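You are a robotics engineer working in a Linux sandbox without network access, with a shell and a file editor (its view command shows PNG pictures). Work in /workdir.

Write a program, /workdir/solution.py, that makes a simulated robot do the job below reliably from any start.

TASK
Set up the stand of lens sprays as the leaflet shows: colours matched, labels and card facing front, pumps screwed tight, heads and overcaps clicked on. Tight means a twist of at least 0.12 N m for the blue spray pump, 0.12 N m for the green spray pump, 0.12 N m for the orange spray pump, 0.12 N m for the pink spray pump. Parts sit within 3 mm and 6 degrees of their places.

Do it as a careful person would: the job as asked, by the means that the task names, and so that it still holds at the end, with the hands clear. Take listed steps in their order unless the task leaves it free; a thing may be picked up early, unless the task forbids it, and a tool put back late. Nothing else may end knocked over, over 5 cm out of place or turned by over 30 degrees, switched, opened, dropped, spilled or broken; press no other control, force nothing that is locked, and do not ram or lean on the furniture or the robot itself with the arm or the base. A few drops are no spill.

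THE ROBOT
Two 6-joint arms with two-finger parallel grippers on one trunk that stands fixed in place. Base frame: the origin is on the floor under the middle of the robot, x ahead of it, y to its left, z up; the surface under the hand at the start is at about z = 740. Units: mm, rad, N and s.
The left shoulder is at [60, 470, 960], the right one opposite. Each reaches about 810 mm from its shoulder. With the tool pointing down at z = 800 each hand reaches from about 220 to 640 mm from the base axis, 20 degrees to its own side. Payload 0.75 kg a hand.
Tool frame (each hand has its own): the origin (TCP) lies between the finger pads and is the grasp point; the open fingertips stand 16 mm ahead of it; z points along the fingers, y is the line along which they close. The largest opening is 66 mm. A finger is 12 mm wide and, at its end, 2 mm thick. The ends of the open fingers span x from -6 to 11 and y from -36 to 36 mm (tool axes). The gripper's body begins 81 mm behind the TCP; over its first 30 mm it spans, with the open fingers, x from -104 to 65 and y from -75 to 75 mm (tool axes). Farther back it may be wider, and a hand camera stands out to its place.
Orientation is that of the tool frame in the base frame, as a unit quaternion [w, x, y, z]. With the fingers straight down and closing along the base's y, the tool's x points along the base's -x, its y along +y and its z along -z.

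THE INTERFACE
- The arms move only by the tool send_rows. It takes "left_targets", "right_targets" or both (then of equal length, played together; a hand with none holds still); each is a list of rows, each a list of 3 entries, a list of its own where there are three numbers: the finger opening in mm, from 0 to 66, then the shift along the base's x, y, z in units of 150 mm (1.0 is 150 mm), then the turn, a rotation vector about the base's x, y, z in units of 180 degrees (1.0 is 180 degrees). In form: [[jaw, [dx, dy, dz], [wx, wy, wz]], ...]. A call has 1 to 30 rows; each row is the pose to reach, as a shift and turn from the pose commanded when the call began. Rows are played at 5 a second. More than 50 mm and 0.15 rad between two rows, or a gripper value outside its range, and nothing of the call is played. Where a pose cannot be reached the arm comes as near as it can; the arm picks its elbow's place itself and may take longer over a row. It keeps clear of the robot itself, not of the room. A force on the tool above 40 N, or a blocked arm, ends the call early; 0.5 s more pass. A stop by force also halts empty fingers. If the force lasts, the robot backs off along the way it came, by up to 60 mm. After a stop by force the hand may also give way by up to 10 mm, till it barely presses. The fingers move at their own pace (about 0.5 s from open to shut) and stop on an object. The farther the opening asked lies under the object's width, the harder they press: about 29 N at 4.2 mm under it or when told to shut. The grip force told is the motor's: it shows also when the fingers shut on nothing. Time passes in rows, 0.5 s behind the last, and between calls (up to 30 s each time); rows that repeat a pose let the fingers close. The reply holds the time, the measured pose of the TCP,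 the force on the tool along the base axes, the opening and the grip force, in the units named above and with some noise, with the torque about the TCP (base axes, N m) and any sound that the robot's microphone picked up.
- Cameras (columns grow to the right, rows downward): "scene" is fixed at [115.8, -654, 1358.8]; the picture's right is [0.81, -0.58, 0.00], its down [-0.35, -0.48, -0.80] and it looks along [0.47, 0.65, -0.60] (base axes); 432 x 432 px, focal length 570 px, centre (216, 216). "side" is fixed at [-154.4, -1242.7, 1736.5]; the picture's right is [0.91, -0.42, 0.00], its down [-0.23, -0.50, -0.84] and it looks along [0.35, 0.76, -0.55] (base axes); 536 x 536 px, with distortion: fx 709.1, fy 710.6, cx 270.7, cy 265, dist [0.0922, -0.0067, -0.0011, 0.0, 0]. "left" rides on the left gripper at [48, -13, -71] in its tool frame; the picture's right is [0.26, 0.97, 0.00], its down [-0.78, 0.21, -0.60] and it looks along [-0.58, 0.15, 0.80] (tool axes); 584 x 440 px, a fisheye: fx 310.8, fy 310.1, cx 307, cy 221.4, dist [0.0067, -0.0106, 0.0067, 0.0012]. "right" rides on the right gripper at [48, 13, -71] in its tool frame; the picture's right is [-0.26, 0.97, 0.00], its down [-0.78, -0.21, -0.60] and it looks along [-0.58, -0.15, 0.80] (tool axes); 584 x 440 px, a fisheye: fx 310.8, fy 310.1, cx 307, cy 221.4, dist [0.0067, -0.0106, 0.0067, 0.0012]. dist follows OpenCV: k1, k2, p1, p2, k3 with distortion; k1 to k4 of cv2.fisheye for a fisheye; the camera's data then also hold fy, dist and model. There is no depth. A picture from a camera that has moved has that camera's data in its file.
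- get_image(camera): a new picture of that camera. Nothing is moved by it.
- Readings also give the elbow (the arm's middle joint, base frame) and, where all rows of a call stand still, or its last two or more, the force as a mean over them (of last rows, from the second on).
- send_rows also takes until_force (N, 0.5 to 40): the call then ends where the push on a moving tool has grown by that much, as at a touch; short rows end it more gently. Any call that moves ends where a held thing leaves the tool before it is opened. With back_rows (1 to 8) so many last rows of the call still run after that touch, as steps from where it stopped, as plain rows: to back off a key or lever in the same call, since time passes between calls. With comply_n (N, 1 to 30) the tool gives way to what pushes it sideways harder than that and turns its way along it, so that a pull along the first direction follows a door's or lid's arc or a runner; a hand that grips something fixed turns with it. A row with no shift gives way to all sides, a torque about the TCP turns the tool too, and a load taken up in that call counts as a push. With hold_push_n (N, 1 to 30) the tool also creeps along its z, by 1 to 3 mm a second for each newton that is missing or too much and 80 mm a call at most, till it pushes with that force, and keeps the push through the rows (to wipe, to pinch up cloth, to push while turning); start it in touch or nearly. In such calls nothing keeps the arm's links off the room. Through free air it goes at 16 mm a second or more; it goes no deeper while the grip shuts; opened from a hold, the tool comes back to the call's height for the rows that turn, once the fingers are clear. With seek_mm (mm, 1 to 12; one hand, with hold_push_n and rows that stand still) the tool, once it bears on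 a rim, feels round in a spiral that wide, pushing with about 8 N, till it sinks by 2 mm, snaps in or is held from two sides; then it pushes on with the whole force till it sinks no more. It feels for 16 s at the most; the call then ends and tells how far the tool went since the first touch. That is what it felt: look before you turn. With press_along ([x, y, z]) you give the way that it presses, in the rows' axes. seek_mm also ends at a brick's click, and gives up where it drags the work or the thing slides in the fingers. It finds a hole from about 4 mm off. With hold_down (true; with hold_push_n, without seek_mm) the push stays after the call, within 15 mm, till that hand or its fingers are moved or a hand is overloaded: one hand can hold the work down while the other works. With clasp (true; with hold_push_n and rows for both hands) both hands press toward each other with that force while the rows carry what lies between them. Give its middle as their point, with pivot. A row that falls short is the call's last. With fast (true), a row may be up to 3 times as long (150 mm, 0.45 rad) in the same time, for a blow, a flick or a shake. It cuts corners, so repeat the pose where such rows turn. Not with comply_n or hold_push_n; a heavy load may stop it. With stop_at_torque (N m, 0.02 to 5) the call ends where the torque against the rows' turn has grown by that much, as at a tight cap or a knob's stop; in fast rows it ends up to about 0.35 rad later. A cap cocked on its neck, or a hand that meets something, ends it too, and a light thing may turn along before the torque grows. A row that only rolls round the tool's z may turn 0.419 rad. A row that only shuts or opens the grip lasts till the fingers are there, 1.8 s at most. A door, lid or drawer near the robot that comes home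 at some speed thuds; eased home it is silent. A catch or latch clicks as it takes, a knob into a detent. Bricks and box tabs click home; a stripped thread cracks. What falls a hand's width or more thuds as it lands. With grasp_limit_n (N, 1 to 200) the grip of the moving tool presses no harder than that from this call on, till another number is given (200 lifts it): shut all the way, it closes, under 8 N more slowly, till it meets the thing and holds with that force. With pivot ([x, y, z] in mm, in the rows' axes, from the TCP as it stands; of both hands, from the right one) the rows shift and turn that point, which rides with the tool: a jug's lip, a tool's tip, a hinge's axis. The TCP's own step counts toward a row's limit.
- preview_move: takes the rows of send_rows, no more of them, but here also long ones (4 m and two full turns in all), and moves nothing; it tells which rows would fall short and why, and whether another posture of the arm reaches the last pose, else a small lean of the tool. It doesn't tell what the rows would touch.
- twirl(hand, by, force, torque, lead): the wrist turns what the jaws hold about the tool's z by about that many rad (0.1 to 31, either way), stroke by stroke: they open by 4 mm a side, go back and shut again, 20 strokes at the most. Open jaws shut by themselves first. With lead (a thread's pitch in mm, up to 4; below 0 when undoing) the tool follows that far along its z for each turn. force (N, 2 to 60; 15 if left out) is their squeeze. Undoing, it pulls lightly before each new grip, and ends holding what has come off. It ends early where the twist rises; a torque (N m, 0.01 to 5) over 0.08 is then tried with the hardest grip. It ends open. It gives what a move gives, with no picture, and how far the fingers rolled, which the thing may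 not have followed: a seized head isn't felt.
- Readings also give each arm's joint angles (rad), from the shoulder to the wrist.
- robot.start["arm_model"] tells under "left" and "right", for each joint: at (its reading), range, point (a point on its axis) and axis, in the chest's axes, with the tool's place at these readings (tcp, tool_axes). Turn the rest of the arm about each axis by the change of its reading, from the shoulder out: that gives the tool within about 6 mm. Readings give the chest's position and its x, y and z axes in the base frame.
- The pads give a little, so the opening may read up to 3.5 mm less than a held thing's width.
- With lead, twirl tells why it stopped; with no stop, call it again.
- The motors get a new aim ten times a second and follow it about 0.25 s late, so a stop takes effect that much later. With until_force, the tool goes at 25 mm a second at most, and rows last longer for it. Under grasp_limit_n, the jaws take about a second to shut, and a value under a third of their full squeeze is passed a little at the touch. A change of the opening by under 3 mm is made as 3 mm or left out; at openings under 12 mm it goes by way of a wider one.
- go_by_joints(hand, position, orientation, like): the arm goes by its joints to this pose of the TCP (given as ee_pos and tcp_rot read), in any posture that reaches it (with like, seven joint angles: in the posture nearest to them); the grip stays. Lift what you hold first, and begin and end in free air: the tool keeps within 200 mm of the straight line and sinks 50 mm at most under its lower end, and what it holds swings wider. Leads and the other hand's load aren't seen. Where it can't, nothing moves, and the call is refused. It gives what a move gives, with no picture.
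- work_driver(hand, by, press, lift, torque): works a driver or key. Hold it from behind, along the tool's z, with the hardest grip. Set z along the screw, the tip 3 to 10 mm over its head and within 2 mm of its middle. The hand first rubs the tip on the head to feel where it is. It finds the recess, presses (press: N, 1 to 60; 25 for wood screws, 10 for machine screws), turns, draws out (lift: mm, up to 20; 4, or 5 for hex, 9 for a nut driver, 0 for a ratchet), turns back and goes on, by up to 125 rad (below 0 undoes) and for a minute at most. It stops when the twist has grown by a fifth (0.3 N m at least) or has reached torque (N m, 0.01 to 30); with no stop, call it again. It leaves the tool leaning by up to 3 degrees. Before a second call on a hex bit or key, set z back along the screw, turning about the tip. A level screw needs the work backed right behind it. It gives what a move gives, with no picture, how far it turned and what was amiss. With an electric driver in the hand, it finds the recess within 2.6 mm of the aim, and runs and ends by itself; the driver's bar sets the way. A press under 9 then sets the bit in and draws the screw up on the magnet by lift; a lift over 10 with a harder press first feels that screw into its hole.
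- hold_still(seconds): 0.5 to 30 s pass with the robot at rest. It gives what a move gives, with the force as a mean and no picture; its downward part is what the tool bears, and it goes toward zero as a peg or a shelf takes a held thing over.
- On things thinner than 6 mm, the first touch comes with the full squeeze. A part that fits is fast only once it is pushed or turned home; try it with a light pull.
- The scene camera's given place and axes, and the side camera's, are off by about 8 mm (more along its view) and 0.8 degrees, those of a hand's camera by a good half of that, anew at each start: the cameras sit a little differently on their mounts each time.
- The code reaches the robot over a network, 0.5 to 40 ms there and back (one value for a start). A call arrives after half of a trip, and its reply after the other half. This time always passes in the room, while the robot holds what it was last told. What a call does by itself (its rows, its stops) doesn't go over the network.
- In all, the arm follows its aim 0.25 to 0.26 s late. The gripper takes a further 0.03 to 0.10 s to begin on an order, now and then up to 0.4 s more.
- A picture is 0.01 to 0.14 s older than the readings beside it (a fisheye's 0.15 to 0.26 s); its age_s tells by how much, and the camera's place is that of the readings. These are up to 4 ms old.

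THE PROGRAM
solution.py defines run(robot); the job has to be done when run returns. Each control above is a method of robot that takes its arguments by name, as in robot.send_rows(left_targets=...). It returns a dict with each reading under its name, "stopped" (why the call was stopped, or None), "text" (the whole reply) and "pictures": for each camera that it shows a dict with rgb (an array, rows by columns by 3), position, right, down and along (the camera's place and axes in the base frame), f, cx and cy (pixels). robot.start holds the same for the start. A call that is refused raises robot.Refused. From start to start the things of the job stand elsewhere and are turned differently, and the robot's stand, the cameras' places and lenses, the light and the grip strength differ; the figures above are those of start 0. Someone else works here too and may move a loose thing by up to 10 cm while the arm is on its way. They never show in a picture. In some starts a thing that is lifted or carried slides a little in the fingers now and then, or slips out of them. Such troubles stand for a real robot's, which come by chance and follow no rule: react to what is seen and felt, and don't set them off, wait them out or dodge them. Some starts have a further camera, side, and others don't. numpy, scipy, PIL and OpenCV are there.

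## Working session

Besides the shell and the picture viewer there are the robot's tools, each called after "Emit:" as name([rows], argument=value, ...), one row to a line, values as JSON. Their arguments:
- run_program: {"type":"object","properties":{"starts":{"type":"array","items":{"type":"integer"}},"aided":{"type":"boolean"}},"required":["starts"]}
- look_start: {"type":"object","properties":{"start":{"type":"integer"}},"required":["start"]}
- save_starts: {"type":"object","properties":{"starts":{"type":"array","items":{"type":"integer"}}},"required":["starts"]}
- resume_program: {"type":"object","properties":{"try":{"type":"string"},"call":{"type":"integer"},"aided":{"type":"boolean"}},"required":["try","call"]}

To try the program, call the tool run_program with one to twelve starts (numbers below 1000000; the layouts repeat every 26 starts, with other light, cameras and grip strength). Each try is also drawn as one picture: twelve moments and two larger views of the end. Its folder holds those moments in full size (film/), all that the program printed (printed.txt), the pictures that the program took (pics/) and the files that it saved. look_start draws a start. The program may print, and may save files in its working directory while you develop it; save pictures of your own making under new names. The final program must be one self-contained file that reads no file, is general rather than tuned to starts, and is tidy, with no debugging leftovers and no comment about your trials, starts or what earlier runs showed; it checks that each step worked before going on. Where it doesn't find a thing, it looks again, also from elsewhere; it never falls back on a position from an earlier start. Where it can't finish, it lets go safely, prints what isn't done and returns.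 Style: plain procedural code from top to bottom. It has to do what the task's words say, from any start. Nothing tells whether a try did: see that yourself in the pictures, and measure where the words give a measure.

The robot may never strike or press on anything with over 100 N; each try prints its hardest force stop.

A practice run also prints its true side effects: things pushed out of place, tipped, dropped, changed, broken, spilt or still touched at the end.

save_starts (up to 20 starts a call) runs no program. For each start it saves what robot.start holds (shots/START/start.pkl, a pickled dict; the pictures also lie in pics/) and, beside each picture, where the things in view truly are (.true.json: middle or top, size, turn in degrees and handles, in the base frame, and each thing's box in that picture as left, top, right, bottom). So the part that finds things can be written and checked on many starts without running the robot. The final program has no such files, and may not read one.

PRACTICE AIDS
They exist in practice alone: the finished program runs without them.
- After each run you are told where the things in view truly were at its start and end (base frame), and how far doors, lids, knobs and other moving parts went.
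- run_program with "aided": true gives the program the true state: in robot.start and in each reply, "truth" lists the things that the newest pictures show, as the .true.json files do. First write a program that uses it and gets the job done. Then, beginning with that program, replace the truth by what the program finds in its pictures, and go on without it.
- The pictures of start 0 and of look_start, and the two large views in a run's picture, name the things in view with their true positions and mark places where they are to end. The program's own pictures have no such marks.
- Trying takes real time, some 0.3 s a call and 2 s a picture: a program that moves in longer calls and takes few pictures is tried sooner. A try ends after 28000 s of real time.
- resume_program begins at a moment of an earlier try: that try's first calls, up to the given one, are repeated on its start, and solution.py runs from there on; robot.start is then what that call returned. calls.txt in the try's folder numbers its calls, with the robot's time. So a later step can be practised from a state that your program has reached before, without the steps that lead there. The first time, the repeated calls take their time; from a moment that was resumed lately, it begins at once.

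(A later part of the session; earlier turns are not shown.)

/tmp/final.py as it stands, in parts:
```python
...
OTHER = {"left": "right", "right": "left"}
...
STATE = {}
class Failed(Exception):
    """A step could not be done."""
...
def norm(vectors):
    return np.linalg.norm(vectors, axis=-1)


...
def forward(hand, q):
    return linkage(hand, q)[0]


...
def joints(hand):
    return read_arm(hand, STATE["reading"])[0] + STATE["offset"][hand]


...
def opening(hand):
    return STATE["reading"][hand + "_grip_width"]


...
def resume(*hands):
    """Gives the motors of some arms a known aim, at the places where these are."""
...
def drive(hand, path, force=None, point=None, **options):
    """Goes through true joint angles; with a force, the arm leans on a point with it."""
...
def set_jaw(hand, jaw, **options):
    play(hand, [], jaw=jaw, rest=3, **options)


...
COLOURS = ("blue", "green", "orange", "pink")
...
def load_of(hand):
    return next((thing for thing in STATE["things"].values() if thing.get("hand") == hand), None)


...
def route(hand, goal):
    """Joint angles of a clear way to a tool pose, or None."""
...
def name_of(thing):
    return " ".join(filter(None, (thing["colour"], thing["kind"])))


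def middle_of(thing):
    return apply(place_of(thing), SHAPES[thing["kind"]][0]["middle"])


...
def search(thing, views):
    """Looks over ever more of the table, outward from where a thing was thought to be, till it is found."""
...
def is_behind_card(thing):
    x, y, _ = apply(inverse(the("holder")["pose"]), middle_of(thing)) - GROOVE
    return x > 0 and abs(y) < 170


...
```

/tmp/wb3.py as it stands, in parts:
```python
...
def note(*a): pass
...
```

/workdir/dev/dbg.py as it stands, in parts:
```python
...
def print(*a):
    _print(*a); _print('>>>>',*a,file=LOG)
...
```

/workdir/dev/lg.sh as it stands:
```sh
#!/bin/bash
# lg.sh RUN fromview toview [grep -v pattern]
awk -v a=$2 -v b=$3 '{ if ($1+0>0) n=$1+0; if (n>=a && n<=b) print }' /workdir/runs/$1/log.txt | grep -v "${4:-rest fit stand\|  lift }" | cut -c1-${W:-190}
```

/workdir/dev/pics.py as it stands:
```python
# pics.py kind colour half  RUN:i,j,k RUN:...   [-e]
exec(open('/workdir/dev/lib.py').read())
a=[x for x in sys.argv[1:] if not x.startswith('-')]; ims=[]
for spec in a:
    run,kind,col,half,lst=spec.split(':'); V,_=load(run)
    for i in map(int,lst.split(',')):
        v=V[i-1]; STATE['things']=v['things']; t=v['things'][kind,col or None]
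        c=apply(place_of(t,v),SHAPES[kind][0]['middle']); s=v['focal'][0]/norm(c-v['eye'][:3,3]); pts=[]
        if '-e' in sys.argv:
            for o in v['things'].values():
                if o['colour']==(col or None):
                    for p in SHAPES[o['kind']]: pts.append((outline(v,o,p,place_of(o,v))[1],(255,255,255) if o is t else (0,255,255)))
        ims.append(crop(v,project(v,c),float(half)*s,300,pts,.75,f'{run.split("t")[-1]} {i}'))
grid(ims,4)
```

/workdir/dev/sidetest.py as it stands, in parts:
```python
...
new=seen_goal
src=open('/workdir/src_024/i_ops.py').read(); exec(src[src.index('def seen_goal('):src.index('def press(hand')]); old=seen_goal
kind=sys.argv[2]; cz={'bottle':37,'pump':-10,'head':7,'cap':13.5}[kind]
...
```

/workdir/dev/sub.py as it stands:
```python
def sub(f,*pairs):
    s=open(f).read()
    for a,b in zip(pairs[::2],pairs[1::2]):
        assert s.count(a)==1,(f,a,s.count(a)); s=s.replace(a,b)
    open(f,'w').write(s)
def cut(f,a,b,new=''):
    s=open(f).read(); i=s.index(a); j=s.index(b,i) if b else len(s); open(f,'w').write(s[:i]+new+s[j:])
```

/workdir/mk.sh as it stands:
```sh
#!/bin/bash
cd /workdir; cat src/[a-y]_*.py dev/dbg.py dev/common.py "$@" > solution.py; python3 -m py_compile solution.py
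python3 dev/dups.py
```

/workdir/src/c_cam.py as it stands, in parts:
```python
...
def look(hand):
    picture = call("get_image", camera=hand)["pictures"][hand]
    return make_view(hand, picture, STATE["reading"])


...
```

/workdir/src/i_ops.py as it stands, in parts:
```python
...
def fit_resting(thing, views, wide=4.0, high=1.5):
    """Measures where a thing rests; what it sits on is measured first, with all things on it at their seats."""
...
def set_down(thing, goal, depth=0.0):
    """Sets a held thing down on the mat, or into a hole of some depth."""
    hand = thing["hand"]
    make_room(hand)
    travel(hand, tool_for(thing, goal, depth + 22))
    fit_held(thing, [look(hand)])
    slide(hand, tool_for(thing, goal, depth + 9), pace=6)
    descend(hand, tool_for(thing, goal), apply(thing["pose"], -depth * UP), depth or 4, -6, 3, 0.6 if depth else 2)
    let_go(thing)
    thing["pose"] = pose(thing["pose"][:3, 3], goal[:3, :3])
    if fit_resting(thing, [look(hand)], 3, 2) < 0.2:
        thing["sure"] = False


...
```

```bash
cd /workdir && grep -n "was stopped\|slipped out" runs/02[0-9]*/log.txt | cut -c1-200; grep -B12 "was stopped" runs/028_start104/log.txt | cut -c1-140
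```

```text
runs/020_start4/log.txt:155:>>>> blue pump: the left arm was stopped: stopped in row 5 (left hand): the held thing left the tool; the commanded pose is now the measured one
runs/020_start6/log.txt:497:>>>> blue head: the left arm was stopped: stopped in row 4 (left hand): the force on the tool passed its limit at 40 N (the readings are from after the stop); the commanded
runs/021_start2/log.txt:345:>>>> orange head: the right arm was stopped: stopped in row 4 (right hand): the force on the tool passed its limit at 41 N (the readings are from after the stop); the comma
runs/022_start11/log.txt:346:>>>> while freeing the hands: the right arm was stopped: stopped in row 5 (right hand): the force on the tool passed its limit at 42 N (the readings are from after the sto
runs/022_start11/log.txt:349:>>>> while freeing the hands: the right arm was stopped: stopped in row 4 (right hand): the force on the tool passed its limit at 44 N (the readings are from after the sto
runs/022_start11/log.txt:352:>>>> while freeing the hands: the right arm was stopped: stopped in row 4 (right hand): the force on the tool passed its limit at 50 N (the readings are from after the sto
runs/022_start11/log.txt:357:>>>> while freeing the hands: the right arm was stopped: stopped in row 4 (right hand): the force on the tool passed its limit at 42 N (the readings are from after the sto
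runs/022_start11/log.txt:360:>>>> while freeing the hands: the right arm was stopped: stopped in row 4 (right hand): the force on the tool passed its limit at 53 N (the readings are from after the sto
runs/022_start11/log.txt:363:>>>> while freeing the hands: the right arm was stopped: stopped in row 4 (right hand): the force on the tool passed its limit at 52 N (the readings are from after the sto
runs/022_start11/log.txt:368:>>>> while freeing the hands: the right arm was stopped: stopped in row 4 (right hand): the force on the tool passed its limit at 48 N (the readings are from after the sto
runs/022_start11/log.txt:371:>>>> while freeing the hands: the right arm was stopped: stopped in row 4 (right hand): the force on the tool passed its limit at 49 N (the readings are from after the sto
runs/022_start11/log.txt:374:>>>> while freeing the hands: the right arm was stopped: stopped in row 4 (right hand): the force on the tool passed its limit at 52 N (the readings are from after the sto
runs/022_start3/log.txt:262:>>>> pink pump: the right arm was stopped: out of reach
runs/022_start7/log.txt:106:>>>> card: the left arm was stopped: stopped in row 8 (left hand): the force on the tool passed its limit at 40 N (the readings are from after the stop); the commanded pose
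runs/023_start1/log.txt:1391:>>>> green cap: the right arm was stopped: stopped in row 3 (right hand): the force on the tool passed its limit at 48 N (the readings are from after the stop); the comman
runs/023_start2/log.txt:1322:>>>> blue cap: the right arm was stopped: stopped in row 4 (right hand): the force on the tool passed its limit at 41 N (the readings are from after the stop); the command
runs/023_start5/log.txt:1304:>>>> orange cap: the right arm was stopped: stopped in row 4 (right hand): the force on the tool passed its limit at 42 N (the readings are from after the stop); the comma
runs/024_start32/log.txt:1571:>>>> card: the left arm was stopped: stopped in row 3 (left hand): the force on the tool passed its limit at 40 N (the readings are from after the stop); the commanded po
runs/024_start32/log.txt:1575:>>>> card: the left arm was stopped: stopped in row 5 (left hand): the held thing left the tool; the commanded pose is now the measured one
runs/024_start41/log.txt:1894:>>>> card: the left arm was stopped: stopped in row 2 (left hand): the force on the tool passed its limit at 40 N (the readings are from after the stop); the commanded po
runs/025_start67/log.txt:22:>>>> card: the left arm was stopped: stopped in row 3 (left hand): the held thing left the tool; the commanded pose is now the measured one
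runs/026_start67/log.txt:1539:>>>> card: the left arm was stopped: stopped in row 3 (left hand): the force on the tool passed its limit at 40 N (the readings are from after the stop); the commanded po
runs/026_start67/log.txt:1559:>>>> card: the left arm was stopped: stopped in row 2 (left hand): the force on the tool passed its limit at 40 N (the readings are from after the stop); the commanded po
runs/026_start67/log.txt:1577:>>>> card: the left arm was stopped: stopped in row 2 (left hand): the force on the tool passed its limit at 40 N (the readings are from after the stop); the commanded po
runs/026_start67/log.txt:1663:>>>> while freeing the hands: the right arm was stopped: out of reach
runs/026_start89/log.txt:161:>>>> pink bottle: the left arm was stopped: stopped in row 1 (left hand): the held thing left the tool; the commanded pose is now the measured one
runs/026_start92/log.txt:1508:>>>> card: the left arm was stopped: stopped in row 2 (left hand): the force on the tool passed its limit at 40 N (the readings are from after the stop); the commanded po
runs/028_start104/log.txt:305:>>>> green bottle: the left arm was stopped: stopped in row 11 (left hand): the held thing left the tool; the commanded pose is now the measured one
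 132 rest fit green bottle 0.17 [ 0.19 -0.43  1.9 ] 0.48
 132     desc (2.0)0.0/0.1 (0.4)3.0/2.3 [ 0.04 -0.53] 0.6  
 132 width 33.4 19.5
 132    lift [-0.47  1.99  0.74] [0.59 0.47 0.58]
 132    lift [ 1.19 -1.48  7.21] [-0.27 -0.19 -0.01]
 132    lift [ 0.55 -0.71 12.57] [-0.09  0.04  0.15]
 132    lift [ 1.   -0.74 19.77] [-0.02 -0.2  -0.19]
 132    lift [-0.32  1.28 24.39] [ 0.33  0.09 -0.14]
 132    lift [ 0.18  0.7  29.93] [-0.11  0.09  0.04]
 132    lift [ 0.44  0.06 35.94] [-0.22 -0.12  0.15]
 133 held fit green bottle [0.15 0.24 0.48 0.25 0.1  0.12 0.14 0.1  0.19] [-10.11   1.24   2.43] [0.99 0.18 1.63]
 133   SAID stopped in row 11 (left hand): the held thing left the tool; the commanded pose is now the measured one
>>>> green bottle: the left arm was stopped: stopped in row 11 (left hand): the held thing left the tool; the commanded pose is now the meas
```

```bash
cd /workdir && W=170 dev/lg.sh 028_start104 128 132 "lift\|desc\|card"; python3 dev/pics.py -e 028_start104:bottle:green:70:130,131,132,133; grep -B22 "was stopped" runs/026_start89/log.txt | grep -v "lift\|desc" | cut -c1-140
```

```text
 128   corner [-0.07 11.75  3.44] [0.19 1.82 0.14]
 129 MARK returned 477
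 129 PLAN green bottle ([('left', (50.0), [([-3.0, 55.0], '', 0.0), ([60.0, 55.0], '', 0.0)]), ('left', (50.0), [([-120.0, 45.0], 'F', 3.5), ([-0.0, 45.0], '', 0.5)])], 0
 130 rest fit green bottle 0.23 [3.1  0.74 0.45] -3.26
 131 rest fit green bottle 0.22 [3.12 0.22 1.61] -3.95
 132 rest fit green bottle 0.17 [ 0.19 -0.43  1.9 ] 0.48
 132 width 33.4 19.5
  72 held fit card [0.57] [ 4.23 -0.83 -6.96] [0.07 2.06 0.42]
  73 held fit card [0.52] [ 0.82  0.27 -0.33] [ 0.    0.19 -0.16]
  74 held fit card [0.47 0.5 ] [ 0.22 -0.09  0.03] [ 0.05 -0.06 -0.03]
  74 width 1.9 30.6
  74 MARK card_right 281
  75 inspect pink bottle [685.93 184.03 769.9 ] [-0.24 -0.97 -0.  ] 1.0 [-0.24 -0.97 -0.  ] ((0.8719927720957135), (0.0))
  76 inspect pink bottle [685.51 184.   769.05] [-0.25 -0.97 -0.  ] 1.0 [-0.25 -0.97 -0.  ] ((0.8124822227177321), (0.0))
  76 rest fit pink bottle 0.61 [ 0.06 -0.02 -0.08] 0.09
  76 PLAN pink bottle ([('left', (70.5), [([-45.0, 45.0], '', 3.8), ([-120.0, 45.0], '', 3.0)])], 0)
  77 rest fit pink bottle 0.6 [-0.89 -0.73  0.58] 0.75
  78 rest fit pink bottle 0.68 [-0.59  1.39 -0.06] -0.73
  79 rest fit pink bottle 0.68 [-0.12 -0.06 -0.34] -0.3
  79 width 16.0 18.6
  79   SAID stopped in row 1 (left hand): the held thing left the tool; the commanded pose is now the measured one
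>>>> pink bottle: the left arm was stopped: stopped in row 1 (left hand): the held thing left the tool; the commanded pose is now the measur
```

View /tmp/m.png

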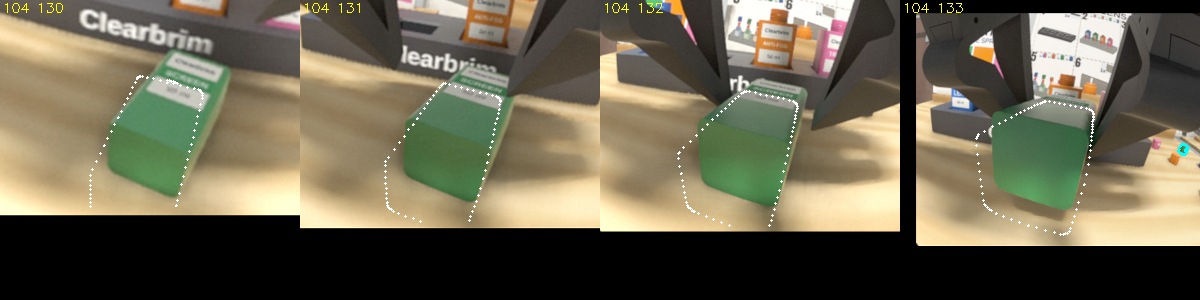

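```bash
cd /workdir && python3 - <<'EOF'
import glob,re,collections,numpy as np
D=collections.defaultdict(list)
for f in sorted(glob.glob('/workdir/runs/02[689]*/log.txt')):
    cur=None
    for l in open(f):
        if m:=re.search(r'PLAN (\w+ \w+|card)',l): cur=m[1]; q=[]
        elif m:=re.search(r' (TOP|ARC) ',l): cur=m[1]; q=[]; 
        elif cur and (m:=re.search(r'^ *(\d+) rest fit (\w+ [a-z]+|card) ([\d.]+)',l)):
            if m[2]==cur: q.append(float(m[3]))
            elif cur in('TOP','ARC'):
                if q and n==m[1]: q.pop()
                q.append(float(m[3])); n=m[1]
        elif cur and (' desc' in l or '>>>>' in l):
            if q: D[cur.split()[-1]].append((min(q[:2]),q,f[14:17]+'_'+f[23:26],l[:4]))
            cur=None
for k,v in D.items():
    v.sort(); print(k,len(v),np.percentile([x[0] for x in v],[2,5,10,50]))
    for x in v[:12]:
        if x[0]<.33: print('   ',*x[1:])
EOF
grep -n "green bottle" runs/028_start104/log.txt | head -24 | cut -c1-170
```

```text
bottle 177 [0.3552 0.406  0.43   0.59  ]
    [0.23, 0.22, 0.17] 028_104  132
    [0.3, 0.4, 0.42] 029_140   71
    [0.3, 0.42, 0.46] 029_139   81
card 53 [0.4008 0.426  0.44   0.52  ]
pump 137 [0.38 0.4  0.44 0.53]
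ARC 137 [0.3172 0.398  0.41   0.49  ]
    [0.3, 0.29, 0.14] 028_119 >>>>
    [0.3, 0.29, 0.29] 029_150  160
    [0.31, 0.31, 0.2] 028_119  209
    [0.46, 0.32, 0.33] 029_136  121
head 184 [0.356 0.43  0.5   0.64 ]
    [0.53, 0.06] 029_140 >>>>
    [0.21, 0.17] 028_109 >>>>
    [0.19, 0.47, 0.45] 029_146  219
    [0.29, 0.29, 0.27] 026_102  311
cap 166 [0.151 0.44  0.49  0.61 ]
    [0.0] 026_92/ >>>>
    [0.03] 026_95/ >>>>
    [0.46, 0.04] 026_100 >>>>
    [0.67, 0.04] 028_122 >>>>
TOP 155 [0.3508 0.384  0.424  0.51  ]
    [0.31, 0.43, 0.43] 029_136  421
1:  23 inspect green bottle [728.56 134.3  759.15] [ 0.  0. -1.] -0.0 [-0.61 -0.79 -0.  ] ((0.14881392473929636), (0.0))
2:  23 inspect green bottle [728.56 134.3  759.15] [ 0.  0. -1.] -0.0 [-0.61 -0.79 -0.  ] ((0.14881392473929636), (0.0))
3:  23 inspect green bottle [728.56 134.3  759.15] [ 0.  0. -1.] -0.0 [-0.61 -0.79 -0.  ] ((0.14881392473929636), (0.0))
4:  23 inspect green bottle [728.56 134.3  759.15] [ 0.  0. -1.] -0.0 [-0.61 -0.79 -0.  ] ((0.14881392473929636), (0.0))
5:  23 inspect green bottle [728.56 134.3  759.15] [ 0.  0. -1.] -0.0 [-0.61 -0.79 -0.  ] ((0.14881392473929636), (0.0))
6:  23 rest fit green bottle 0.26 [-0.08  0.18 -0.1 ] 0.05
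173:  82 inspect green bottle [704.4  144.17 758.74] [ 0.  0. -1.] 0.0 None ((2.6272815799462905), (0.0))
174:  83 inspect green bottle [702.98 143.92 758.9 ] [-0. -0. -1.] -0.0 None ((4.825230178537238), (0.0))
175:  83 rest fit green bottle 0.51 [ 0.04  0.   -0.17] -0.17
176:  83 PLAN green bottle ([('left', (23.0), [([-5.0, 45.0], '', 28.6), ([0.0, 45.0], '', 3.0)])], -35)
177:  84 rest fit green bottle 0.46 [0.61 1.47 0.02] -0.46
178:  85 rest fit green bottle 0.46 [ 2.45 -0.23 -0.16] 1.16
179:  86 rest fit green bottle 0.4 [-0.4  -0.36 -0.07] 0.05
190:  87 held fit green bottle [0.26 0.26 0.45 0.28 0.26 0.19 0.24 0.15 0.22] [0.41 0.2  0.96] [-0.43 -4.93 -0.26]
191:  88 held fit green bottle [0.28 0.29 0.37 0.31 0.18 0.29 0.3  0.22 0.21] [-0.32 -0.12 -0.72] [-0.74  0.95 -0.33]
193:  89 rest fit green bottle 0.24 [-1.48  1.64 -1.58] -3.37
290: 129 PLAN green bottle ([('left', (50.0), [([-3.0, 55.0], '', 0.0), ([60.0, 55.0], '', 0.0)]), ('left', (50.0), [([-120.0, 45.0], 'F', 3.5), ([-0.0, 45.0], '', 0.5)])
291: 130 rest fit green bottle 0.23 [3.1  0.74 0.45] -3.26
292: 131 rest fit green bottle 0.22 [3.12 0.22 1.61] -3.95
293: 132 rest fit green bottle 0.17 [ 0.19 -0.43  1.9 ] 0.48
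303: 133 held fit green bottle [0.15 0.24 0.48 0.25 0.1  0.12 0.14 0.1  0.19] [-10.11   1.24   2.43] [0.99 0.18 1.63]
305:>>>> green bottle: the left arm was stopped: stopped in row 11 (left hand): the held thing left the tool; the commanded pose is now the measured one
308: 135 inspect green bottle [389.14 132.42 767.7 ] [-0.  0.  1.] 0.0 [-0.78  0.62 -0.  ] ((0.0), (0.0))
309: 136 inspect green bottle [382.34 123.7  768.01] [ 0. -0. -1.] -0.0 None ((4.762065104858104), (0.0))
```

```bash
cd /workdir/src && cat > /tmp/ed.py <<'EOF'
exec(open('/workdir/dev/sub.py').read())
sub('i_ops.py','''    if fit_resting(thing, [look(hand)], 3, 2) < 0.2:''','''    if fit_resting(thing, [look(hand)], 3, 2) < 0.28:''')
EOF
python3 /tmp/ed.py; cd ..; cat > dev/drop.py <<'EOF'

STOP='cap'; MOST=14; DROPPED=set(); RNG=[]
def ONLY(parts):
    RNG.append(np.random.default_rng(int(abs(STATE['offset']['left'][0])*1e7)))
    cs=[c for c in COLOURS if not is_behind_card(parts['bottle',c])]
    return [cs[RNG[0].integers(len(cs))]]
_travel=travel
def travel(hand, goal, jaw=None, pace=34.0):
    load=load_of(hand)
    if load and load['kind'] not in DROPPED and load['kind']!='card':
        way=route(hand,goal)
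        if way is not None:
            DROPPED.add(load['kind'])
            path=np.vstack([np.linspace(a,b,int(norm(forward(hand,a)[:3,3]-forward(hand,b)[:3,3])/25)+2)[1:] for a,b in zip([joints(hand)]+way,way)])
            n=max(int(len(path)*RNG[0].uniform(0.1,0.8)),1)
            drive(hand,path[:n],pace=pace)
            set_jaw(hand,opening(hand)+7); note('DROP',name_of(load),middle_of(load))
            set_jaw(hand,0); set_jaw(hand,0); resume(hand,OTHER[hand])
            raise Failed('dropped')
    return _travel(hand,goal,jaw,pace)
EOF
./mk.sh dev/drop.py dev/j.py
```

```text
dups ['call', 'look', 'travel']
```

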